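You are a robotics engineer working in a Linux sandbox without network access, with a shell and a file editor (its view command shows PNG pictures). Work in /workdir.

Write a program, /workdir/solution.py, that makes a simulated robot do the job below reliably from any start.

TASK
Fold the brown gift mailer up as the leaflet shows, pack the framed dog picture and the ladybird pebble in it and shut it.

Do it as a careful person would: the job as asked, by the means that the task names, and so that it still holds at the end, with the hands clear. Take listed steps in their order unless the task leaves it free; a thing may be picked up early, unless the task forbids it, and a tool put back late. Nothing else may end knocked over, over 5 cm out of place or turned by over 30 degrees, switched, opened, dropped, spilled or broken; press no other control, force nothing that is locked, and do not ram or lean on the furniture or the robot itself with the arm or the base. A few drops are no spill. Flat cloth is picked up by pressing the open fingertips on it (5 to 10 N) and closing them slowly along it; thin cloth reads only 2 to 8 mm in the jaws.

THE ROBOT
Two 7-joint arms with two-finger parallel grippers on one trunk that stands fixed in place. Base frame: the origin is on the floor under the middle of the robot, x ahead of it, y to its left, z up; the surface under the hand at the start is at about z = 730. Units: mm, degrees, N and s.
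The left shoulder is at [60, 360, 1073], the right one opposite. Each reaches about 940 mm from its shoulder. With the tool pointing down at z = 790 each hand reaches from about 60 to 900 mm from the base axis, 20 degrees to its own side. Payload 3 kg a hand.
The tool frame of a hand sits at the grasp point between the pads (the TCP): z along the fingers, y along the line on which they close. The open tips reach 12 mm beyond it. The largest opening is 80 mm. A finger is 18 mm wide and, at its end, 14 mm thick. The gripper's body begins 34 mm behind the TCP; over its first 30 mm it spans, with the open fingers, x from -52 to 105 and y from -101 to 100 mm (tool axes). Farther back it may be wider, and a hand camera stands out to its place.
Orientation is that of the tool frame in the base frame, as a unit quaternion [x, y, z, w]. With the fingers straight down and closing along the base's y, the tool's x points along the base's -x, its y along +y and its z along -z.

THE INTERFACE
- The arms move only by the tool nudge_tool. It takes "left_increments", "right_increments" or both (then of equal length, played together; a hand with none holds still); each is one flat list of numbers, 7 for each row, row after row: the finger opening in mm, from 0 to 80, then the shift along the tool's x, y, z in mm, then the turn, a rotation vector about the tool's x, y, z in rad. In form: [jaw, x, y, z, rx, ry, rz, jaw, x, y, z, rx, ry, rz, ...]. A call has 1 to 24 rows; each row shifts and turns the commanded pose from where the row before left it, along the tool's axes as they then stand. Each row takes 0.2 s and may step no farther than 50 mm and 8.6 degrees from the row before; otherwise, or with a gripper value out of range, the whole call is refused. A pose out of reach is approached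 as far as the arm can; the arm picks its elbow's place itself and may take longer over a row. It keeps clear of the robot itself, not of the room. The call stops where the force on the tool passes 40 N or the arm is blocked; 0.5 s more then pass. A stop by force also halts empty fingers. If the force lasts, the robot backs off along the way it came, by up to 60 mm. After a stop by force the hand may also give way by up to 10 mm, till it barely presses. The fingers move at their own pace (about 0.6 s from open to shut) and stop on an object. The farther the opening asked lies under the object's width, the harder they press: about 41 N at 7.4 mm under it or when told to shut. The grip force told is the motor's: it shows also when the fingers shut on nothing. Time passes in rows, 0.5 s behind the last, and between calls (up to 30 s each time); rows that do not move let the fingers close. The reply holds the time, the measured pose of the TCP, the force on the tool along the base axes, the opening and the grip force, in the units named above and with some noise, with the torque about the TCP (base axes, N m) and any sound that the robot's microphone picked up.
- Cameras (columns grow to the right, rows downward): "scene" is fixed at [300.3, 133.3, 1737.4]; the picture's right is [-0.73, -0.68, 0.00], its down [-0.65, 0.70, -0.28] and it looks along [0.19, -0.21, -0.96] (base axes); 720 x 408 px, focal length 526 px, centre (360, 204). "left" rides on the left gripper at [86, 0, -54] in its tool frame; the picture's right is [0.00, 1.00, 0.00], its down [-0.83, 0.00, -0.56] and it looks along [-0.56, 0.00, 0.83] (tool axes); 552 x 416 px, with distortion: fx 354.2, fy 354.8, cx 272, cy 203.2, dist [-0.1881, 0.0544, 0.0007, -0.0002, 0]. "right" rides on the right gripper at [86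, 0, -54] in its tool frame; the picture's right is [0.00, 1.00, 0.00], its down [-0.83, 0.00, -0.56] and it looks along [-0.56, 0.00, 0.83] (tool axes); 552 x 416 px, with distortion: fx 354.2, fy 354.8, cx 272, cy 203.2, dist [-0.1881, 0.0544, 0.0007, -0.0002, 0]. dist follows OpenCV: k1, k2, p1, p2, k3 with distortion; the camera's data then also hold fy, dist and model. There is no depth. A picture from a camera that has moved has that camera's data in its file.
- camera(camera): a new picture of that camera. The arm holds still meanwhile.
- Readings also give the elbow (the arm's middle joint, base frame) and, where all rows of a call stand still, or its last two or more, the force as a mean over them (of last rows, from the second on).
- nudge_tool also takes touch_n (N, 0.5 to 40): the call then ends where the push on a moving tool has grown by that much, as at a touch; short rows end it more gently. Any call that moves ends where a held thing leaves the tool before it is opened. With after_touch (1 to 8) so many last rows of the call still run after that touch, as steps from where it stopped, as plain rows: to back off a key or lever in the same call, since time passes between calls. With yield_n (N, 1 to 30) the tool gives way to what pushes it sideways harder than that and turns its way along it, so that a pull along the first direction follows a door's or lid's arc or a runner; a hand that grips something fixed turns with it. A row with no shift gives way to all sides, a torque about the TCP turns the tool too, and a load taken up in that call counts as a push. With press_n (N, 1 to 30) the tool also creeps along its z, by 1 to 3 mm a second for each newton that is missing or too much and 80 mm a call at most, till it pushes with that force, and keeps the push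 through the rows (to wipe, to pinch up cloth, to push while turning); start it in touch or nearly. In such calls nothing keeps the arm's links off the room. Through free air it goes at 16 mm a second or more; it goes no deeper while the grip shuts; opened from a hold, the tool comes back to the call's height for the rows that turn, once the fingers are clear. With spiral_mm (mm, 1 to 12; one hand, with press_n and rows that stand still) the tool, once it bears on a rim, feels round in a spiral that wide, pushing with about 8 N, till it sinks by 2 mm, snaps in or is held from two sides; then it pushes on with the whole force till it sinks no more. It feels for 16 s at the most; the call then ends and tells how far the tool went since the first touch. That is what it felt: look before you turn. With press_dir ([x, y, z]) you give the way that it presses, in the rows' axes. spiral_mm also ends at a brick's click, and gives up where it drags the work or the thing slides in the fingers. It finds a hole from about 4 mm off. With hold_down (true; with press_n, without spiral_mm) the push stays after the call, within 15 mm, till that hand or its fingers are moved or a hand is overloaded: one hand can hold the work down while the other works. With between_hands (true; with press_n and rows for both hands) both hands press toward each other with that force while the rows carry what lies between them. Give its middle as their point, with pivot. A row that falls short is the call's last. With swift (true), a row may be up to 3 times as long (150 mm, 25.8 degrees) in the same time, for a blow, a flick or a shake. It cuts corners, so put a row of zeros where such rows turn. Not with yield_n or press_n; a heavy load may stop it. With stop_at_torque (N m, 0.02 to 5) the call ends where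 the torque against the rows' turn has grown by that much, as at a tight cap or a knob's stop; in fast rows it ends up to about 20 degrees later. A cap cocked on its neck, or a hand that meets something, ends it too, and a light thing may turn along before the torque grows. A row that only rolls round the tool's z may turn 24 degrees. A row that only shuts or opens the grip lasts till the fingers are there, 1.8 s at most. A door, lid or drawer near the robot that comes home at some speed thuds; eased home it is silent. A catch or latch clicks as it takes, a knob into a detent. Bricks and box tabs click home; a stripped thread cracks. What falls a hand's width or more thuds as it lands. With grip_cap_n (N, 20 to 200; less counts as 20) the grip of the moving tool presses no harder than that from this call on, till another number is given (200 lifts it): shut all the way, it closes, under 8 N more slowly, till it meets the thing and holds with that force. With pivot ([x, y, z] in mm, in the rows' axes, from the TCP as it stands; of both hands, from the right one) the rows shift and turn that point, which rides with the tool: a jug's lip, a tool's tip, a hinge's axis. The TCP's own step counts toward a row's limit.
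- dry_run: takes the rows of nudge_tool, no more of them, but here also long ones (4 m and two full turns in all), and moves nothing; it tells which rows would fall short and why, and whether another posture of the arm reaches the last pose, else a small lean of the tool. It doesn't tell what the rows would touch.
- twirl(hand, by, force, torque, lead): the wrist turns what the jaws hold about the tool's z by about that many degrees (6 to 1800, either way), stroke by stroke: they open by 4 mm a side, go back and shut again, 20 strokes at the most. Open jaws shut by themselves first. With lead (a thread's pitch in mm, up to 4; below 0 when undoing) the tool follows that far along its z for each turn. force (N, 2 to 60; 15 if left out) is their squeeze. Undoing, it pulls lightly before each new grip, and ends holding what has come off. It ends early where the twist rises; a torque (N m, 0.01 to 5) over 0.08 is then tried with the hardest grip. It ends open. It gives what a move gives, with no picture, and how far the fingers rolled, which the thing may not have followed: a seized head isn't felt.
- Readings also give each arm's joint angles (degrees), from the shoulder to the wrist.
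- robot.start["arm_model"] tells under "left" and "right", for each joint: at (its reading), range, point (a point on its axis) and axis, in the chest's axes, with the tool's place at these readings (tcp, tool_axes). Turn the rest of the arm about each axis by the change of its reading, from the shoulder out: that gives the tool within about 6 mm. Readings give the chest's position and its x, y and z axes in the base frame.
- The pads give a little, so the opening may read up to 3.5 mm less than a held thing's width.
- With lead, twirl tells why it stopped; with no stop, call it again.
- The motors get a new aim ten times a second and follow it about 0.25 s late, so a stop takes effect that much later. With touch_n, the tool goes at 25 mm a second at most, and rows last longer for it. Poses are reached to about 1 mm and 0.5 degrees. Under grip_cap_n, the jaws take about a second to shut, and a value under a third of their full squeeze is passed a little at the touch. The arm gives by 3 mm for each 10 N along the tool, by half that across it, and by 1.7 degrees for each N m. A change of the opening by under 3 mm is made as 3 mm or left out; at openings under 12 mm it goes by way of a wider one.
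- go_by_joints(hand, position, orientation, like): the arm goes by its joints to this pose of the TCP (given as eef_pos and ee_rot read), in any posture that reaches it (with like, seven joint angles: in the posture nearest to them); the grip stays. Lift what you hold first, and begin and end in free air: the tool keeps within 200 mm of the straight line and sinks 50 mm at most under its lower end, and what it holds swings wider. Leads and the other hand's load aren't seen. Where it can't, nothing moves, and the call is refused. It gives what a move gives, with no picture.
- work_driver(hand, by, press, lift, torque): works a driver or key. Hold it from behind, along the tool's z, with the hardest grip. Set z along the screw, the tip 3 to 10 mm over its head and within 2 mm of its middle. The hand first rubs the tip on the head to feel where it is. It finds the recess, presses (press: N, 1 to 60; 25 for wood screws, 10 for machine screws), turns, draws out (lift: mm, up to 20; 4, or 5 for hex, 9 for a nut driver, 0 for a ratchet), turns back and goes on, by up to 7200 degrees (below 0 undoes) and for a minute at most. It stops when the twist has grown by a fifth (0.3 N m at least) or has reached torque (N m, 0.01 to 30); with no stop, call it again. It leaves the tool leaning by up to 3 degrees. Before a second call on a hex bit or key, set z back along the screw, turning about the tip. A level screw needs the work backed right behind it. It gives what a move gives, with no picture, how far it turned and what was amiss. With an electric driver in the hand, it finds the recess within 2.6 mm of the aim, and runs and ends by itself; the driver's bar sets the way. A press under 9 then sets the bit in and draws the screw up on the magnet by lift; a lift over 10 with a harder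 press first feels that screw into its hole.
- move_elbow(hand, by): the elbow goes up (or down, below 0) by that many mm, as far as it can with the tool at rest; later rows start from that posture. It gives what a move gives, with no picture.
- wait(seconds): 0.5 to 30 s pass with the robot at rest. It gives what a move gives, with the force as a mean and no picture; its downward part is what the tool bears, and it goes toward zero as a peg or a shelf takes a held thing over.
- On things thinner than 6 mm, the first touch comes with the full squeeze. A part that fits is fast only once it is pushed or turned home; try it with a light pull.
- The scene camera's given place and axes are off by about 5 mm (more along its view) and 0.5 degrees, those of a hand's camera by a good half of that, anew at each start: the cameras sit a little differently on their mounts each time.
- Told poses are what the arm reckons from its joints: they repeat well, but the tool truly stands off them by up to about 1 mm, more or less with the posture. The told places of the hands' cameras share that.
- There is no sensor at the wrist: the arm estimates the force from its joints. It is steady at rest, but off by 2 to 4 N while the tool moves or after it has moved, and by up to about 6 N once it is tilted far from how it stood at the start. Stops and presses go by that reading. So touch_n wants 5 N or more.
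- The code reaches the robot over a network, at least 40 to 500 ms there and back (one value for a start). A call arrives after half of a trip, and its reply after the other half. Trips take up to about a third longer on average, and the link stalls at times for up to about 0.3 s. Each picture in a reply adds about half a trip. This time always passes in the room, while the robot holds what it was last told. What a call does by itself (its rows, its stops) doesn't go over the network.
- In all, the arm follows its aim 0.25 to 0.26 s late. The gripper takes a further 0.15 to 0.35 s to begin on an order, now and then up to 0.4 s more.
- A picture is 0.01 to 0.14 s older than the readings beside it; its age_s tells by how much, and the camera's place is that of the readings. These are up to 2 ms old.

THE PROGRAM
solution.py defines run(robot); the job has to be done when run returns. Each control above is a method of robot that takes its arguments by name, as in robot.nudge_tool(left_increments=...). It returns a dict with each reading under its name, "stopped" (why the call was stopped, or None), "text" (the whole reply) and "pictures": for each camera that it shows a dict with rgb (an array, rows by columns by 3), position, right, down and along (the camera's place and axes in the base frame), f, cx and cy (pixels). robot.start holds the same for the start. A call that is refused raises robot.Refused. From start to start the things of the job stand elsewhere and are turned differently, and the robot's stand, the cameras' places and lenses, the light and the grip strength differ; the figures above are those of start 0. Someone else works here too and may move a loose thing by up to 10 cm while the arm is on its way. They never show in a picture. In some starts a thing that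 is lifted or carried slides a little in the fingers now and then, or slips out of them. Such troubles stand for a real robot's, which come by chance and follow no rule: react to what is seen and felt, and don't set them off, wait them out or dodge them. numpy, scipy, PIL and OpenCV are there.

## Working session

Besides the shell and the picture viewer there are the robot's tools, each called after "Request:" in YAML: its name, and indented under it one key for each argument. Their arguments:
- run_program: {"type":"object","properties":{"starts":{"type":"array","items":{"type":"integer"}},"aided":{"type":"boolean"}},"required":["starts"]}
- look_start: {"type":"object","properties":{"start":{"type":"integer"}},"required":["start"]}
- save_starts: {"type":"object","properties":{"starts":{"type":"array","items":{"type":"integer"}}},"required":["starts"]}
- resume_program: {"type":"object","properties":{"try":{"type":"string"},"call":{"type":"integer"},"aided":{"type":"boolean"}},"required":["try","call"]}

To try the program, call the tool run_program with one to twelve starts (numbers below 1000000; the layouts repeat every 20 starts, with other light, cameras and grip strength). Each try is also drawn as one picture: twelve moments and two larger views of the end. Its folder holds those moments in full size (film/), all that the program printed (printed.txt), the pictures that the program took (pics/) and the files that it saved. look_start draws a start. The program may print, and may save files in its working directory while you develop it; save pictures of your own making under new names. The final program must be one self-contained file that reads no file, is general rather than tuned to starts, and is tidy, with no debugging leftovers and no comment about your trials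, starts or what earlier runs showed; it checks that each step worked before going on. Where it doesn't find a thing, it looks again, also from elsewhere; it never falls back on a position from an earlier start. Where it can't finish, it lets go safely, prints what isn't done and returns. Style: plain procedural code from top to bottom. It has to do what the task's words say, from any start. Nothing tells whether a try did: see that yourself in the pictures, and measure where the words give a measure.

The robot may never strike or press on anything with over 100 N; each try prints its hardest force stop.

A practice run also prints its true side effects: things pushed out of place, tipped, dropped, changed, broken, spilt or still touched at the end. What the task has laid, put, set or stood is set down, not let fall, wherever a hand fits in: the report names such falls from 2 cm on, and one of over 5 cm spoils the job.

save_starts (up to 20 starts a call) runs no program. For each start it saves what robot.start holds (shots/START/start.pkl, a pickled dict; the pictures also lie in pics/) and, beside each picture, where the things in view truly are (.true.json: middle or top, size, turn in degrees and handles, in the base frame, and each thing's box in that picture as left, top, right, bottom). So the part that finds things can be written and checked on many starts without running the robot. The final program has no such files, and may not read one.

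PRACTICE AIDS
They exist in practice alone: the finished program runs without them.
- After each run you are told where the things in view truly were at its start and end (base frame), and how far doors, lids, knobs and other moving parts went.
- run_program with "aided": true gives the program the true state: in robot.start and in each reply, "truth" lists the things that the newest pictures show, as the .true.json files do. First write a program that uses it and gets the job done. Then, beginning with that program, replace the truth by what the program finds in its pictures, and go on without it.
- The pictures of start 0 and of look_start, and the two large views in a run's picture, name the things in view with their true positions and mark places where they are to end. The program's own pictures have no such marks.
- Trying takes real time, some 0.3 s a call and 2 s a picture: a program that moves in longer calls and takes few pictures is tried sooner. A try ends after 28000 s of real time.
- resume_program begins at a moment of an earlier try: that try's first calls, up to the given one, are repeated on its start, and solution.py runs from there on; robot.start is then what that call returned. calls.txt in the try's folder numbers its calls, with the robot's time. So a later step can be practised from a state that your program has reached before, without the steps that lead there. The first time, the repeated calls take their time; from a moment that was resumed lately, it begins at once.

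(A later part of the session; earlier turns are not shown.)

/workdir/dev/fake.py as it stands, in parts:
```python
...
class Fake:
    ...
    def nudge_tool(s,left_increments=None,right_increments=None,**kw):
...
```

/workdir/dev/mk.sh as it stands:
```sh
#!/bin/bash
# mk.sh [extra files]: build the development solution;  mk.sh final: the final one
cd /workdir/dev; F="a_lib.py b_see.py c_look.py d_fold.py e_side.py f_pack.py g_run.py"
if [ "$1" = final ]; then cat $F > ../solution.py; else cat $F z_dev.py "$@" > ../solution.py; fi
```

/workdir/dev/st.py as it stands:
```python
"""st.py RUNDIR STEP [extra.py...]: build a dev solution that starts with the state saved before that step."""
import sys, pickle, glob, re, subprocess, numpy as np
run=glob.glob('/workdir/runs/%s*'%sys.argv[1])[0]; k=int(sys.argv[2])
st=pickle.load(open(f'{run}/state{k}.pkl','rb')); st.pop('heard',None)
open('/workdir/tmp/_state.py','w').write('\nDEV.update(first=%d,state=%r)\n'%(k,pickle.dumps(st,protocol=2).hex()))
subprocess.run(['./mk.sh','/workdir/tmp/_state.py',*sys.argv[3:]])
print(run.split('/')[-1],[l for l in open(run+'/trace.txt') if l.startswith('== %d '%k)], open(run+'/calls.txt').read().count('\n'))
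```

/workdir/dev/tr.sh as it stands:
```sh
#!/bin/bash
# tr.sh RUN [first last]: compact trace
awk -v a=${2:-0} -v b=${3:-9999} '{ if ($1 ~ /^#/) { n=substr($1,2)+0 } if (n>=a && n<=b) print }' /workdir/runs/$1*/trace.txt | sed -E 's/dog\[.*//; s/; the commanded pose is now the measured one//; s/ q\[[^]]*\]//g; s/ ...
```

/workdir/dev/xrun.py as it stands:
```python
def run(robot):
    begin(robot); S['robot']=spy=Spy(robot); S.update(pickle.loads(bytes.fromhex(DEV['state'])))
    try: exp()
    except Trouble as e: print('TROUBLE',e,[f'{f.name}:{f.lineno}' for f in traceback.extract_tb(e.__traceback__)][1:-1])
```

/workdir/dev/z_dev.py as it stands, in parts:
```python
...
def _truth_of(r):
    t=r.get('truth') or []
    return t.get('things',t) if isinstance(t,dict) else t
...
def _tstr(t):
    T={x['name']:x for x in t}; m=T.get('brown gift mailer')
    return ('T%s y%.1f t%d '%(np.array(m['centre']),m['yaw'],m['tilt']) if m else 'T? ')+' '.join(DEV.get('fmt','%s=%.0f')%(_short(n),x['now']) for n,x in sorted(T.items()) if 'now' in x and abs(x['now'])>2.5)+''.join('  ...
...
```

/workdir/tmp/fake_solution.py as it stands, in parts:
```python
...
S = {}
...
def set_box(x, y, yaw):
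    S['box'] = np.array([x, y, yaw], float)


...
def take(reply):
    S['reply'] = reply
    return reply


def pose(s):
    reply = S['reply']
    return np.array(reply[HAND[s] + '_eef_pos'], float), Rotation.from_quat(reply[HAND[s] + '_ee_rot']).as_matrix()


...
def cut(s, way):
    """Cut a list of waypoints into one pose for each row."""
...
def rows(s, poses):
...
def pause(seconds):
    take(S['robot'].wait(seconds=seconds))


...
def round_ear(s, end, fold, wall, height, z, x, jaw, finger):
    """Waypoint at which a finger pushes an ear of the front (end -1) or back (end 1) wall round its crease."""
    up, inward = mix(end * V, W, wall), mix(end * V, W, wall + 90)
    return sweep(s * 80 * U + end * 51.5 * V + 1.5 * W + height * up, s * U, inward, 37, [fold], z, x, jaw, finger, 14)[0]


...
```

```bash
cd /workdir/dev; for k in 12 13 4; do grep -hE "hold_front:85[2357]" ../runs/054_start$k/trace.txt | sed -E 's/^(#[0-9]+).*hold_front:([0-9]+).*\|([lr]) tip.*(q\[[^]]*\]).*/\1 \2 \3 \4/' | paste - - - - | head -6; echo; done; cat kin.py | head -60
```

```text
#125 852 l q[ 25 1 15 156 -10 20 -41]	#126 853 l q[ 25 1 15 156 -10 20 -41]	#129 857 l q[ -5 31 49 148 55 -8 -109]	#145 852 l q[ 24 1 16 156 -10 20 -41]
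#146 853 l q[ 24 1 16 156 -10 20 -40]	#149 857 l q[ -7 31 50 149 49 -9 -104]	#174 852 r q[ 25 2 15 155 -9 20 -43]	#175 853 r q[ 6 2 34 154 -12 20 -42]
#178 857 r q[ -6 30 41 152 7 -7 -70]	#203 852 r q[ 26 2 14 155 -10 20 -44]	#204 853 r q[ 9 2 31 155 -11 20 -43]	#207 857 r q[ -6 31 45 151 21 -7 -83]
#237 852 l q[ 23 0 17 156 -11 20 -37]	#238 853 l q[ 23 0 17 156 -11 20 -37]	#241 857 l q[ -7 32 51 149 54 -11 -106]	#260 852 l q[ 24 1 16 156 -10 20 -40]
#261 853 l q[ 24 1 16 156 -10 20 -40]	#264 857 l q[ -5 31 49 149 49 -9 -103]	#291 852 l q[ 24 1 16 156 -11 20 -38]	#292 853 l q[ 24 1 17 156 -10 20 -39]
#295 857 l q[ -6 31 49 149 48 -9 -102]			

#134 852 l q[ 25 0 16 157 -10 20 -40]	#135 853 l q[ 25 0 16 156 -10 20 -40]	#138 857 l q[ -6 32 52 149 56 -10 -110]	#163 852 r q[ 24 0 16 156 -9 20 -42]
#164 853 r q[ 24 1 16 156 -9 20 -41]	#167 857 r q[ -5 31 50 149 52 -8 -107]	#192 852 r q[ 25 0 16 156 -10 20 -41]	#193 853 r q[ 24 1 16 156 -9 20 -42]
#196 857 r q[ -5 31 50 148 55 -8 -109]	#227 852 l q[ 24 0 16 156 -10 20 -39]	#228 853 l q[ 24 0 16 156 -10 20 -40]	#231 857 l q[ -6 32 51 149 53 -10 -107]

#108 852 l q[ 25 1 16 156 -10 20 -41]	#109 853 l q[ 25 1 15 156 -10 20 -41]	#112 857 l q[ -6 31 51 149 52 -8 -107]	#137 852 r q[ 24 1 16 156 -10 20 -40]
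#138 853 r q[ 24 1 16 156 -10 20 -41]	#141 857 r q[ -5 31 49 149 51 -8 -105]	#166 852 r q[ 23 1 17 156 -10 20 -40]	#167 853 r q[ 23 1 17 156 -10 20 -40]
#170 857 r q[ -6 31 50 149 48 -9 -103]	#201 852 l q[ 26 1 15 155 -10 20 -41]	#202 853 l q[ 1 1 39 155 -12 20 -40]	#205 857 l q[ -6 30 43 153 10 -9 -72]

"""Offline arm kinematics, hand and mailer geometry."""
import numpy as np, pickle
from scipy.spatial.transform import Rotation as Rot
AM=pickle.load(open('/workdir/shots/0/start.pkl','rb'))['arm_model']
CH=np.array([0,0,1073.2])
A={h:{k:np.array(v,float) for k,v in AM[h].items()} for h in AM}
def _r(a,t):
    K=np.array([[0,-a[2],a[1]],[a[2],0,-a[0]],[-a[1],a[0],0]]); return np.eye(3)+np.sin(t)*K+(1-np.cos(t))*K@K
for h in A: A[h]['axis']/=np.linalg.norm(A[h]['axis'],axis=1)[:,None]
def fk(h,q):
    m=A[h]; R=np.eye(3); t=CH.copy(); pts=[]; axs=[]
    for i in range(7):
        p=R@m['point'][i]+t; a=R@m['axis'][i]; pts.append(p); axs.append(a)
        Ri=_r(a,np.radians(q[i]-m['at'][i])); t=Ri@(t-p)+p; R=Ri@R
    return R@m['tcp']+t, R@m['tool_axes'].T, np.array(pts), np.array(axs)
def ik(h,q,p,R,it=30):
    q=np.array(q,float); lo,hi=A[h]['range'].T
    for k in range(it):
        pc,Rc,pts,axs=fk(h,q)
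        e=np.r_[(p-pc)/300,Rot.from_matrix(R@Rc.T).as_rotvec()]
        if np.linalg.norm(e)<2e-4: break
        J=np.vstack([np.cross(axs,pc-pts).T/300,axs.T])
        w=np.ones(7)
        for _ in range(3):
            Jw=J*w; dq=w*(Jw.T@np.linalg.solve(Jw@Jw.T+1e-4*np.eye(6),e))
            qn=q+np.degrees(dq); bad=((qn<lo)|(qn>hi))&(w>0)
            if not bad.any(): break
            w[bad]=0
        s=min(1,0.3/max(1e-9,np.abs(dq).max()))
        q=np.clip(q+np.degrees(dq)*s,lo,hi)
    return q,np.linalg.norm(e)
def margin(h,q):
    lo,hi=A[h]['range'].T; m=np.minimum(q-lo,hi-q); return m.min(),int(m.argmin())+1
def seg(a,b,n): return a+(b-a)*np.linspace(0,1,n)[:,None]
def arm_spheres(h,q):
    p,R,pts,axs=fk(h,q)
    z=R[:,2]; y5=axs[5]*(1 if h=='right' else -1)
    n=np.cross(axs[4],axs[5]); wr=pts[4]+axs[4]*((pts[5]-pts[4])@axs[4]); f=axs[4]*np.sign((wr-pts[3])@axs[4])
    P=[seg(pts[0],pts[3],6),seg(pts[3]-60*axs[3],pts[3]+60*axs[3],3),seg(wr-330*f,wr-200*f,4),seg(wr-190*f+30*y5,wr-110*f+80*y5,3),seg(wr-110*f+80*y5,wr-50*f+85*y5,3),
       seg(wr-10*y5,wr+80*y5,4),seg(wr,p-207*z,3),seg(p-255*z,p-130*z,4)]
    r=[70,62,58,42,36,52,48,46]
    return np.vstack(P),np.concatenate([[x]*len(y) for x,y in zip(r,P)])
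def hand_boxes(jaw):
    j=jaw/2
    B=[((0,0,-52),(23,102,17)),((0,0,-88),(28,101,22)),((-41,0,-63),(11,18,19)),((92,0,-66),(17,15,17)),((57,0,-84),(30,6,12)),((0,0,-180),(43,43,75))]
    for s in (1,-1):
        B+=[((0,s*(j+7),3),(9,7,9)),((0,s*(j+12),-11),(10,8,5)),((0,s*(j+17),-25),(10.5,9.5,10))]
    return np.array([b[0] for b in B],float),np.array([b[1] for b in B],float)
NAMES=['body','body','block','camera','rod','wrist','tip+','fing+','fing+','tip-','fing-','fing-']
def hand_dist(P,p,R,jaw):
    c,s=hand_boxes(jaw); Q=(P-p)@R
    d=np.abs(Q[:,None,:]-c)-s
    D=np.linalg.norm(np.maximum(d,0),axis=2)+np.minimum(d.max(2),0)
    k=5; rr=np.hypot(Q[:,0],Q[:,1])-44; zz=np.abs(Q[:,2]+180)-75
    D[:,k]=np.hypot(np.maximum(rr,0),np.maximum(zz,0))+np.minimum(np.maximum(rr,zz),0)
    return D
def hand_points(p,R,jaw):
    c,s=hand_boxes(jaw); out=[]
    for k,(ci,si) in enumerate(zip(c,s)):
        if k==5:
```

```bash
cd /workdir/dev; cat > /workdir/tmp/e1.py <<'EOF'

def exp():
    s=-1
    def show(tag):
        r=S['reply']; T=_truth_of(r)
        print(tag,'t%.1f'%r['time'],'F',np.array(r['left_ft_force']),'M',np.array(r['left_moment'])*10,'p',np.array(r['left_eef_pos']),'q',np.round(r['left_joint angles']).astype(int),'o',r['left_opening'],_tstr(T)[:50],(r.get('stopped') or '')[:60])
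    show('start')
    way = [round_ear(1, -1, fold, 88.5, 24, -W, -V, 80, -U) for fold in range(-40, 161, 20)]
    ps=cut(1,way)
    for k in range(0,16,2):
        take(S['robot'].nudge_tool(right_increments=rows(1,ps[k:k+2]))); S['aim'][1]=ps[k+1]; show('mv%d'%k)
        if S['reply']['stopped']: print(S['reply']['text'][:900]); break
    for k in range(12): pause(0.5); show('w')
EOF
cat > /workdir/tmp/e1b.py <<'EOF'

_exp=exp
def exp():
    set_box(441.8,5.4,270.4); _exp()
EOF
python3 st.py 054_start12 6 /workdir/tmp/e1.py /workdir/tmp/e1b.py xrun.py; sed -n 130,136p ../runs/054_start12/calls.txt | cut -c1-120
```

```text
054_start12 ['== 6 fold the right ears from call 121\n'] 386
130 300.0 s nudge_tool
131 300.3 s camera
132 304.2 s go_by_joints
133 305.4 s nudge_tool
134 308.2 s nudge_tool
135 308.5 s camera
136 311.2 s nudge_tool
```

Request:
resume_program:
  try: "054_start12"
  call: 133
  aided: true

```text
start 12: the program crashed; ended at 315 s after 8 calls; force stops 0; side effects: gift box front is still touched; gift box right front ear is still touched; picture: runs/055_start12/film.png
truly, at the start (base frame, mm): brown gift mailer middle [448.0, -43.0, 731.0], turned 136.0 degrees; framed dog picture middle [543.0, -303.0, 738.0], turned -65.0 degrees; brown gift mailer inside top [445.0, -46.0, 733.0], turned 136.0 degrees; ladybird pebble middle [524.0, 272.0, 740.0], turned -81.0 degrees; brown gift mailer left back ear middle [467.0, -171.0, 731.0], turned to 0.0 degrees (shut 90.0, open 0.0); brown gift mailer left lid wing middle [405.0, -224.0, 731.0], turned to 0.0 degrees (shut 90.0, open 0.0); brown gift mailer right front ear middle [429.0, 85.0, 731.0], turned to -0.0 degrees (shut 90.0, open 0.0); brown gift mailer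 left wall top middle [554.0, -144.0, 731.0], turned to -0.0 degrees (shut 90.0, open 0.0); brown gift mailer left outer wall middle [530.0, -121.0, 731.0], turned to -0.0 degrees (shut 90.0, open 0.0); brown gift mailer left inner wall middle [577.0, -166.0, 731.0], turned to -0.0 degrees (shut 90.0, open 0.0); brown gift mailer back wall middle [392.0, -102.0, 731.0], turned to -0.0 degrees (shut 90.0, open 0.0); brown gift mailer front wall middle [504.0, 15.0, 731.0], turned to 0.0 degrees (shut 90.0, open 0.0); brown gift mailer lid middle [337.0, -159.0, 731.0], turned to -0.0 degrees (shut 90.0, open 0.0); brown gift mailer left front ear middle [577.0, -56.0, 731.0], turned to -0.0 degrees (shut 90.0, open 0.0); brown gift mailer right outer wall middle [366.0, 35.0, 731.0], turned to -0.0 degrees (shut 90.0, open 0.0); brown gift mailer right wall top middle [343.0, 57.0, 731.0], turned to -0.0 degrees (shut 90.0, open 0.0)
truly, at the end (base frame, mm): brown gift mailer middle [443.0, 3.0, 732.0], turned -90.0 degrees; framed dog picture middle [382.0, -395.0, 738.0], turned 180.0 degrees; brown gift mailer inside top [447.0, 3.0, 733.0], turned -90.0 degrees; ladybird pebble middle [387.0, 396.0, 740.0], turned 5.0 degrees; brown gift mailer right front ear middle [396.0, -55.0, 760.0], turned to 164.0 degrees (shut 90.0, open 0.0); brown gift mailer left front ear middle [379.0, 102.0, 759.0], turned to -29.1 degrees (shut 90.0, open 0.0); brown gift mailer right outer wall middle [443.0, -110.0, 732.0], turned to -0.0 degrees (shut 90.0, open 0.0); brown gift mailer front wall middle [390.0, 3.0, 761.0], turned to 88.0 degrees (shut 90.0, open 0.0); brown gift mailer right wall top middle [443.0, -143.0, 732.0], turned to 2.3 degrees (shut 90.0, open 0.0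); brown gift mailer right inner wall middle [443.0, -174.0, 737.0], turned to 7.6 degrees (shut 90.0, open 0.0); brown gift mailer left outer wall middle [442.0, 116.0, 732.0], turned to 0.7 degrees (shut 90.0, open 0.0); brown gift mailer right back ear middle [503.0, -99.0, 759.0], turned to -11.8 degrees (shut 90.0, open 0.0); brown gift mailer left wall top middle [442.0, 149.0, 732.0], turned to 0.1 degrees (shut 90.0, open 0.0); brown gift mailer right lid wing middle [506.0, -90.0, 840.0], turned to -0.0 degrees (shut 90.0, open 0.0); brown gift mailer back wall middle [499.0, 3.0, 761.0], turned to 80.9 degrees (shut 90.0, open 0.0); brown gift mailer left inner wall middle [442.0, 181.0, 733.0], turned to 0.0 degrees (shut 90.0, open 0.0)
truly, parts that move: brown gift mailer left back ear turns from 90 (shut) to 0 (open) degrees: 0 at the start, -27.1 to 0.6 on the way, -11.7 at the end; brown gift mailer left lid wing turns from 90 (shut) to 0 (open) degrees: 0 at the start, 0 to 0.9 on the way, -0 at the end; brown gift mailer right front ear turns from 90 (shut) to 0 (open) degrees: -0 at the start, -0 to 164 on the way, 164 at the end; brown gift mailer left wall top turns from 90 (shut) to 0 (open) degrees: -0 at the start, -0 to 0.1 on the way, 0.1 at the end; brown gift mailer left outer wall turns from 90 (shut) to 0 (open) degrees: -0 at the start, -0 to 1 on the way, 0.7 at the end; brown gift mailer left inner wall turns from 90 (shut) to 0 (open) degrees: -0 at the start, -0.1 to -0 on the way, 0 at the end; brown gift mailer back wall turns from 90 (shut) to 0 (open) degrees: -0 at the start, -0.2 to 147.6 on the way, 80.9 at the end; brown gift mailer front wall turns from 90 (shut) to 0 (open) degrees: 0 at the start, 0 to 126.7 on the way,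 88 at the end
start t305.4 F [-1.2  0.7 19.5] M [3.7 0.1 0.1] p [388.6  61.9 781.1] q [  -5   31   49  148   55   -8 -109] o 2.8 T[442.   3. 732.] y-90.0 t0 back=84 front=88 Lback 
mv0 t306.6 F [ 5.4 -2.8 11.1] M [ 2.3 -1.4 -0.6] p [388.9  62.2 781.1] q [  -6   32   50  148   54   -8 -109] o 2.8 T[442.   3. 732.] y-90.0 t0 back=84 front=88 Lback 
mv2 t307.8 F [-0.3  2.3 20.3] M [ 5.9  0.3 -0.8] p [388.7  62.3 781.1] q [  -6   31   50  148   55   -8 -109] o 2.8 T[442.   3. 732.] y-90.0 t0 back=83 front=88 Lback 
mv4 t309.0 F [ 4.7 -4.   9. ] M [ 1.7 -0.4  0.4] p [388.8  62.3 781.1] q [  -6   31   49  148   55   -8 -109] o 2.8 T[443.   4. 732.] y-90.0 t0 back=82 front=88 Lback 
mv6 t310.2 F [ 3.6  0.9 18.6] M [ 4.9 -1.5  0.3] p [389.5  62.  781. ] q [  -6   32   50  148   55   -9 -109] o 2.8 T[444.   4. 732.] y-89.0 t0 back=82 front=88 Lback 
mv8 t311.4 F [ 3.4 -1.7  0.7] M [-5.8  0.4 -0.2] p [389.4  62.4 781.1] q [  -5   31   49  148   55   -8 -109] o 2.8 T[444.   5. 731.] y-89.0 t0 back=82 front=88 Lback 
mv10 t312.6 F [-0.6  3.8 12.7] M [-2.8 -0.9  2.2] p [389.2  62.1 781. ] q [  -5   31   49  148   55   -9 -109] o 2.8 T[444.   4. 731.] y-89.0 t0 back=81 front=88 Lback 
mv12 t313.8 F [ 2.1 -2.4 14.2] M [ 3.4 -2.4 -1.1] p [389.   61.8 780.9] q [  -5   31   49  148   55   -9 -109] o 2.8 T[443.   3. 732.] y-90.0 t0 back=81 front=88 Lback 
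Traceback (most recent call last):
  File "solution.py", line 1292, in run
    try: exp()
         ~~~^^
  File "solution.py", line 1289, in exp
    set_box(441.8,5.4,270.4); _exp()
                              ~~~~^^
  File "solution.py", line 1283, in exp
    take(S['robot'].nudge_tool(right_increments=rows(1,ps[k:k+2]))); S['aim'][1]=ps[k+1]; show('mv%d'%k)
                                                                                 ~~^^^^^
IndexError: list index out of range
```

```bash
cd /workdir/dev; cat > /workdir/tmp/e1.py <<'EOF'

def exp():
    set_box(441.8,5.4,270.4); R=S['robot']
    def samp(tag,n=14):
        F=[]
        for k in range(n):
            take(R.nudge_tool(right_increments=[80,0,0,(-1)**k,0,0,0])); F.append(S['reply']['left_ft_force'])
        F=np.array(F); print(tag,'mean',F.mean(0),'sd',F.std(0),'max',F[:,2].max(),'z',S['reply']['left_eef_pos'][2],'g',S['reply']['left_grasp_force'],_tstr(_truth_of(S['reply']))[:32])
    def up(d,**o): take(R.nudge_tool(left_increments=[0,*(pose(-1)[1].T@(d*W)).tolist(),0,0,0],**o))
    samp('4'); up(1.5); samp('2.5'); up(1.5); samp('1'); up(-3,grip_cap_n=20); samp('4 cap20'); up(-2); samp('6 cap20')
EOF
python3 st.py 054_start12 6 /workdir/tmp/e1.py xrun.py
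```

```text
054_start12 ['== 6 fold the right ears from call 121\n'] 386
```

Request:
resume_program:
  try: "054_start12"
  call: 133

```text
start 12: the program ran to its end; ended at 380 s after 74 calls; force stops 0; side effects: gift box front is still touched; picture: runs/056_start12/film.png
truly, at the start (base frame, mm): brown gift mailer middle [448.0, -43.0, 731.0], turned 136.0 degrees; framed dog picture middle [543.0, -303.0, 738.0], turned -65.0 degrees; brown gift mailer inside top [445.0, -46.0, 733.0], turned 136.0 degrees; ladybird pebble middle [524.0, 272.0, 740.0], turned -81.0 degrees; brown gift mailer left back ear middle [467.0, -171.0, 731.0], turned to 0.0 degrees (shut 90.0, open 0.0); brown gift mailer left lid wing middle [405.0, -224.0, 731.0], turned to 0.0 degrees (shut 90.0, open 0.0); brown gift mailer right front ear middle [429.0, 85.0, 731.0], turned to -0.0 degrees (shut 90.0, open 0.0); brown gift mailer left wall top middle [554.0, -144.0, 731.0], turned to -0.0 degrees (shut 90.0, open 0.0); brown gift mailer left outer wall middle [530.0, -121.0, 731.0], turned to -0.0 degrees (shut 90.0, open 0.0); brown gift mailer left inner wall middle [577.0, -166.0, 731.0], turned to -0.0 degrees (shut 90.0, open 0.0); brown gift mailer back wall middle [392.0, -102.0, 731.0], turned to -0.0 degrees (shut 90.0, open 0.0); brown gift mailer front wall middle [504.0, 15.0, 731.0], turned to 0.0 degrees (shut 90.0, open 0.0); brown gift mailer lid middle [337.0, -159.0, 731.0], turned to -0.0 degrees (shut 90.0, open 0.0); brown gift mailer left front ear middle [577.0, -56.0, 731.0], turned to -0.0 degrees (shut 90.0, open 0.0); brown gift mailer right outer wall middle [366.0, 35.0, 731.0], turned to -0.0 degrees (shut 90.0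, open 0.0); brown gift mailer right wall top middle [343.0, 57.0, 731.0], turned to -0.0 degrees (shut 90.0, open 0.0)
truly, at the end (base frame, mm): brown gift mailer middle [443.0, 3.0, 732.0], turned -90.0 degrees; framed dog picture middle [382.0, -395.0, 738.0], turned 180.0 degrees; brown gift mailer inside top [447.0, 3.0, 733.0], turned -90.0 degrees; ladybird pebble middle [387.0, 396.0, 740.0], turned 5.0 degrees; brown gift mailer left front ear middle [379.0, 102.0, 759.0], turned to -29.1 degrees (shut 90.0, open 0.0); brown gift mailer front wall middle [390.0, 2.0, 761.0], turned to 87.9 degrees (shut 90.0, open 0.0); brown gift mailer right front ear middle [391.0, -100.0, 760.0], turned to -0.0 degrees (shut 90.0, open 0.0); brown gift mailer left outer wall middle [442.0, 116.0, 732.0], turned to 0.5 degrees (shut 90.0, open 0.0); brown gift mailer right wall top middle [444.0, -143.0, 732.0], turned to 2.4 degrees (shut 90.0, open 0.0); brown gift mailer right inner wall middle [444.0, -175.0, 737.0], turned to 7.8 degrees (shut 90.0, open 0.0); brown gift mailer right outer wall middle [443.0, -110.0, 732.0], turned to -0.0 degrees (shut 90.0, open 0.0); brown gift mailer left back ear middle [504.0, 105.0, 758.0], turned to -11.7 degrees (shut 90.0, open 0.0); brown gift mailer back wall middle [500.0, 3.0, 761.0], turned to 78.8 degrees (shut 90.0, open 0.0); brown gift mailer left lid wing middle [510.0, 96.0, 839.0], turned to -0.0 degrees (shut 90.0, open 0.0); brown gift mailer lid middle [510.0, 3.0, 839.0], turned to 6.4 degrees (shut 90.0, open 0.0); brown gift mailer right back ear middle [505.0, -99.0, 758.0], turned to -11.7 degrees (shut 90.0, open 0.0)
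truly, parts that move: brown gift mailer left back ear turns from 90 (shut) to 0 (open) degrees: 0 at the start, -11.7 to 0 on the way, -11.7 at the end; brown gift mailer left lid wing turns from 90 (shut) to 0 (open) degrees: 0 at the start, 0 to 0 on the way, -0 at the end; brown gift mailer right front ear turns from 90 (shut) to 0 (open) degrees: -0 at the start, -0 to -0 on the way, -0 at the end; brown gift mailer left wall top turns from 90 (shut) to 0 (open) degrees: -0 at the start, -0 to -0 on the way, -0 at the end; brown gift mailer left outer wall turns from 90 (shut) to 0 (open) degrees: -0 at the start, -0 to 0.8 on the way, 0.5 at the end; brown gift mailer left inner wall turns from 90 (shut) to 0 (open) degrees: -0 at the start, -0 to -0 on the way, -0 at the end; brown gift mailer back wall turns from 90 (shut) to 0 (open) degrees: -0 at the start, -0 to 84.2 on the way, 78.8 at the end; brown gift mailer front wall turns from 90 (shut) to 0 (open) degrees: 0 at the start, 0 to 88.6 on the way, 87.9 at the end
4 mean [ 1.3  1.3 11.1] sd [1.7 2.1 4.2] max 19.7 z 781.1 g 38.5 T? 
2.5 mean [ 1.   0.8 10.2] sd [3.6 3.2 9.3] max 26.5 z 780.6 g 38.0 T? 
1 mean [ 3.1 -1.5 -0.1] sd [0.1 0.1 0.1] max 0.0 z 780.7 g 38.5 T? 
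4 cap20 mean [ 3.1 -1.2  7.1] sd [1.2 1.8 2.5] max 11.3 z 780.5 g 19.7 T? 
6 cap20 mean [ 3.1 -0.2 10.9] sd [1.1 1.8 2.7] max 15.3 z 779.4 g 19.0 T?
```

```bash
cd /workdir/dev; W=230 DROP='s/ \|\| T/ T/; s/fold_front:[0-9]+>//' ./tr.sh 054_start13 36 54 | grep -vE "go_by|retire"; echo; for k in 13 12 11 4 2 8; do grep -hE "lift_front" ../runs/054_start$k/trace.txt | sed -E 's/^(#[0-9]+).*\|([lr]) tip(\[[^]]*\]) F(\[[^]]*\]).*/\2\3\4/' | paste - - - ; done
```

```text
#38 cam right locate:538 T[452. -41. 731.] y-94.0 t0  
#39 cam left locate:538 T[452. -41. 731.] y-94.0 t0  
   fit 0.95 [451.3 -41.2 -94.2]  
#40 t66 fold_front:696  |r tip[41. 19.4 8.2] F[ 3 -6 17] o69.8 g0  T[452. -41. 731.] y-94.0 t0  
#41 t68 fold_front:696  |r tip[41. 19.5 8. ] F[ 6 -11 32] o69.8 g0  T[452. -41. 731.] y-94.0 t0  
#42 t71 lift_front:660  |l tip[ -50.7 -126.4 15.4] F[ 0 1 -1] o59.8 g0  T[452. -41. 731.] y-94.0 t0  
#43 t73 lift_front:662  |l tip[ -49.5 -123.9 4.4] F[ 0 -1 6] o59.5 g0  T[452. -41. 731.] y-94.0 t0  
#44 t76 lift_front:665  |l tip[ -50.1 -152.9 3. ] F[-1 -4 3] o59.0 g0  T[452. -41. 731.] y-94.0 t0  
#45 t82 fold_front:703  |l tip[-49.8 -61.8 28.8] F[1 0 0] o59.8 g0  T[457. -40. 731.] y-95.0 t0 front=10 
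#46 t94 wait pause:206   T[457. -40. 731.] y-95.0 t0 front=10 
#47 t97 fold_front:705  |l tip[ -98.9 -107.4 157.7] F[1 2 0] o59.8 g0  T[456. -40. 731.] y-95.0 t0 front=10 
#50 t102 fold_front:707  |r tip[40.6 18.9 93.5] F[ 0 -1 -1] o70.0 g0  T[455. -40. 732.] y-95.0 t0 front=10 
#53 cam right check_fold:546>locate:538 T[455. -40. 732.] y-95.0 t0 front=10 
#54 cam left check_fold:546>locate:538 T[455. -40. 732.] y-95.0 t0 front=10 
   fit 0.75 [455.  -40.4 -94.9] front=75 
   fit 0.96 [454.9 -40.4 -94.9] front=6 
TROUBLE 3 fold the front wall call 54 the front panel stands at only 6 degrees ['fold_front:708', 'check_fold:547']

l[ -50.7 -126.4 15.4][ 0 1 -1]	l[ -49.5 -123.9 4.4][ 0 -1 6]	l[ -50.1 -152.9 3. ][-1 -4 3]
l[ -50. -126.4 16.6][2 1 1]	l[ -49.1 -124.3 4.4][-2 -1 7]	l[ -50. -152.6 2.6][ 1 -3 1]
l[ 50.3 -124.5 16.3][-1 1 1]	l[ 50.3 -124.9 4.2][ 1 -1 9]	l[ 50.1 -155.4 2.8][ 0 -8 0]
l[ -50.5 -124.8 16. ][-1 -1 2]	l[ -49.3 -124.2 3.7][ 1 -3 10]	l[ -49.6 -153. 2. ][-2 -5 1]
r[ 49.6 -126.9 16.4][0 0 1]	r[ 50.2 -124.4 4. ][ 3 -2 6]	r[ 50.3 -152.4 1.8][ 1 -4 0]
r[ 48.9 -124.6 16.3][ 1 -1 -1]	r[ 50.5 -124.6 4.4][3 0 6]	r[ 51.1 -154.2 2.6][ 1 -4 0]
r[ 51.2 -123.9 15.4][ 0 -1 2]	r[ 49.7 -124.2 4.4][-2 -3 9]	r[ 49.8 -154. 3.2][-3 -7 3]
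```

```bash
cd /workdir/dev; for k in 13 12 11 4 2 8; do grep -hE "fold_front:696|hold_side:" ../runs/054_start$k/trace.txt | grep nudge | sed -E 's/^(#[0-9]+).*\|([lr]) tip\[[^]]* ([0-9.]+) *\] F(\[[^]]*\]).*/\1 \3\4/' | tr '\n' ' '; echo; done; grep -n "press(" *.py | cut -c1-120; cat fake.py | head -70
```

```text
#40 8.2[ 3 -6 17] #41 8.[ 6 -11 32] #62 8.[ 3 -8 23] #102 2.9[ 2 -6 23] #117 3.1[ 5 -7 27] 
#35 8.7[ 4 4 29] #85 3.6[ 4 -4 28] #108 3.7[ 7 -4 25] 
#35 8.2[ 7 0 23] #76 3.1[ 2 -5 26] #91 3.1[ 3 -4 25] 
#35 7.9[ -2 -13 26] #76 2.9[ 2 -4 22] #91 3.[ 2 -6 25] 
#40 8.2[ 0 -4 15] #41 8.[-2 -9 32] #82 3.4[ 4 -3 25] #105 3.3[ 4 -6 21] 
#40 13.[ 1 -2 0] #41 8.4[-8 -3 27] #82 3.2[ 4 -8 30] #105 3.2[ 2 -7 27] 
d_fold.py:5:def press(point, z, x, jaw):
d_fold.py:23:    return press((end * 42, 24, 0), down(lean, 35), -lean, 70)
d_fold.py:142:    hold = press((s * 180, 0, 0), -W, s * U, 60)
d_fold.py:177:    go({-s: hold + press((-s * 45, -5.5, 0), z, -V, 70)[3:],
"""Kinematic stand-in: python3 fake.py START  (runs ../solution.py, reports conflicts)."""
import os, sys, json, pickle, numpy as np, io, contextlib
from kin import *
import model
class Fake:
    class Refused(Exception): pass
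    def __init__(s,start,mailer=None):
        s.start=pickle.load(open(f'/workdir/shots/{start}/start.pkl','rb'))
        s.q={h:np.array(s.start[h+'_joint angles']) for h in ('left','right')}
        if os.environ.get('Q'):
            v=np.array(os.environ['Q'].split(),float); s.q={'left':v[:7],'right':v[7:]}
        s.jaw={'left':80.,'right':80.}
        s.cmd={h:fk(h,s.q[h])[:2] for h in s.q}
        seen={}
        for c in ('scene','left','right'):
            for t in json.load(open(f'/workdir/shots/{start}/pics/000_{c}.true.json'))['things']: seen[t['name']]=t
        if mailer: seen['brown gift mailer'].update(centre=[mailer[0],mailer[1],731],yaw=mailer[2])
        if os.environ.get('FROM'):
            d=json.load(open(os.environ['FROM']))
        s.worst={}; s.quiet=False; s.rows=0; s.segs=[]; s.cur={}; s.truth=list(seen.values()); s.n=0; s.G=None; s.extra=None; s.start={**s.start,**{k:v for k,v in s.reply().items() if k!='pictures'}}
    def reply(s):
        r={'stopped':None,'text':'heard: click','truth':s.truth,'pictures':{},'time':0}
        for h in s.q:
            p,R=fk(h,s.q[h])[:2]
            r.update({h+'_eef_pos':list(p),h+'_ee_rot':list(Rot.from_matrix(R).as_quat()),h+'_ft_force':[0,0,0],h+'_opening':s.jaw[h],h+'_joint angles':list(s.q[h]),h+'_grasp_force':0})
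        return r
    def nudge_tool(s,left_increments=None,right_increments=None,**kw):
        s.n+=1
        inc={h:np.reshape(v,(-1,7)) for h,v in (('left',left_increments),('right',right_increments)) if v is not None}
        n=len(next(iter(inc.values()))); worst={}
        s.rows+=n
        def low(k,v,i,x=''):
            if k not in worst or v<worst[k][0]: worst[k]=(v,i+1,x)
        for i in range(n):
            for h,a in inc.items():
                p,R=s.cmd[h]; row=a[i]
                assert np.linalg.norm(row[1:4])<=50 and np.linalg.norm(row[4:])<=np.radians(8.6)
                s.cmd[h]=(p+R@row[1:4],R@Rot.from_rotvec(row[4:]).as_matrix()); s.jaw[h]=row[0]
                s.q[h],e=ik(h,s.q[h],*s.cmd[h]); low(h+' ik',-e*300,i); m=margin(h,s.q[h]); low(h+' joint',m[0],i,m[1])
                p,R=s.cmd[h]; P=hand_points(p,R,s.jaw[h]); body=P[((P-p)@R[:,2])<-30]; low(h+' table',body[:,2].min()-730,i)
            for h in s.cur:
                s.cur[h].append(s.cmd[h]+(s.jaw[h],s.q[OTHER[h]].copy(),s.jaw[OTHER[h]]))
            low('wall',wall_gap(s.q['left']),i)
            g,gh=arms_gap(s.q,s.jaw); low('arms',g,i); low('hands',gh,i,PARTS[0])
            ang=s.G.get('ANG')
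            if ang is not None:
                o,M=s.G['box_frame']()
                for h in s.q:
                    p,R=s.cmd[h]
                    for d,k,part in model.clear(M.T@(p-o),M.T@R,s.jaw[h],ang):
                        if d<8 and part and not part.startswith(('tip','fing')): low(h+' '+part+'/'+k+' pan',d,i)
        for k,v in worst.items(): s.worst[k.split()[-1]]=min(s.worst.get(k.split()[-1],(999,)),(round(float(v[0])),k,v[2]))
        if s.quiet: return s.reply()
        lim={'wall':15,'ik':-1,'joint':6,'table':6,'arms':int(os.environ.get('ARMS',45)),'hands':12,'pan':8}
        bad={k:(round(float(v[0])),)+v[1:] for k,v in worst.items() if v[0]<lim.get(k.split()[-1],2)}
        bad={k:v for k,v in bad.items() if not (k=='arms' and v[0]>=30 or k=='hands' and v[0]>=3)}
        if bad or os.environ.get('V')=='2':
            import traceback
            ln=[f'{f.name}:{f.lineno}' for f in traceback.extract_stack() if f.filename.endswith('solution.py') and f.name!='go'][:3]
            print('call',s.n,ln[-2:],bad,*[s.q[h].round().astype(int).tolist() for h in inc],file=sys.stderr)
        return s.reply()
    def go_by_joints(s,hand,position,orientation,like):
        s.n+=1; h=hand; p=np.array(position); R=Rot.from_quat(orientation).as_matrix()
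        q,e=nearest(h,like,p,R); q0=s.q[h].copy(); p0=fk(h,q0)[0]; bad={}
        if e>0.003: print('call',s.n,'joints refused',file=sys.stderr); raise s.Refused()
        dev=0; gap=(999,999); low=999; pan=(999,)
        for t in np.linspace(0,1,12):
            s.q[h]=q0+(q-q0)*t; pp,RR=fk(h,s.q[h])[:2]; dev=max(dev,np.linalg.norm(pp-p0-(p-p0)*t))
            gap=np.minimum(gap,arms_gap(s.q,s.jaw)); low=min(low,hand_points(pp,RR,s.jaw[h])[:,2].min()-730)
            if s.G.get('ANG') is not None:
```

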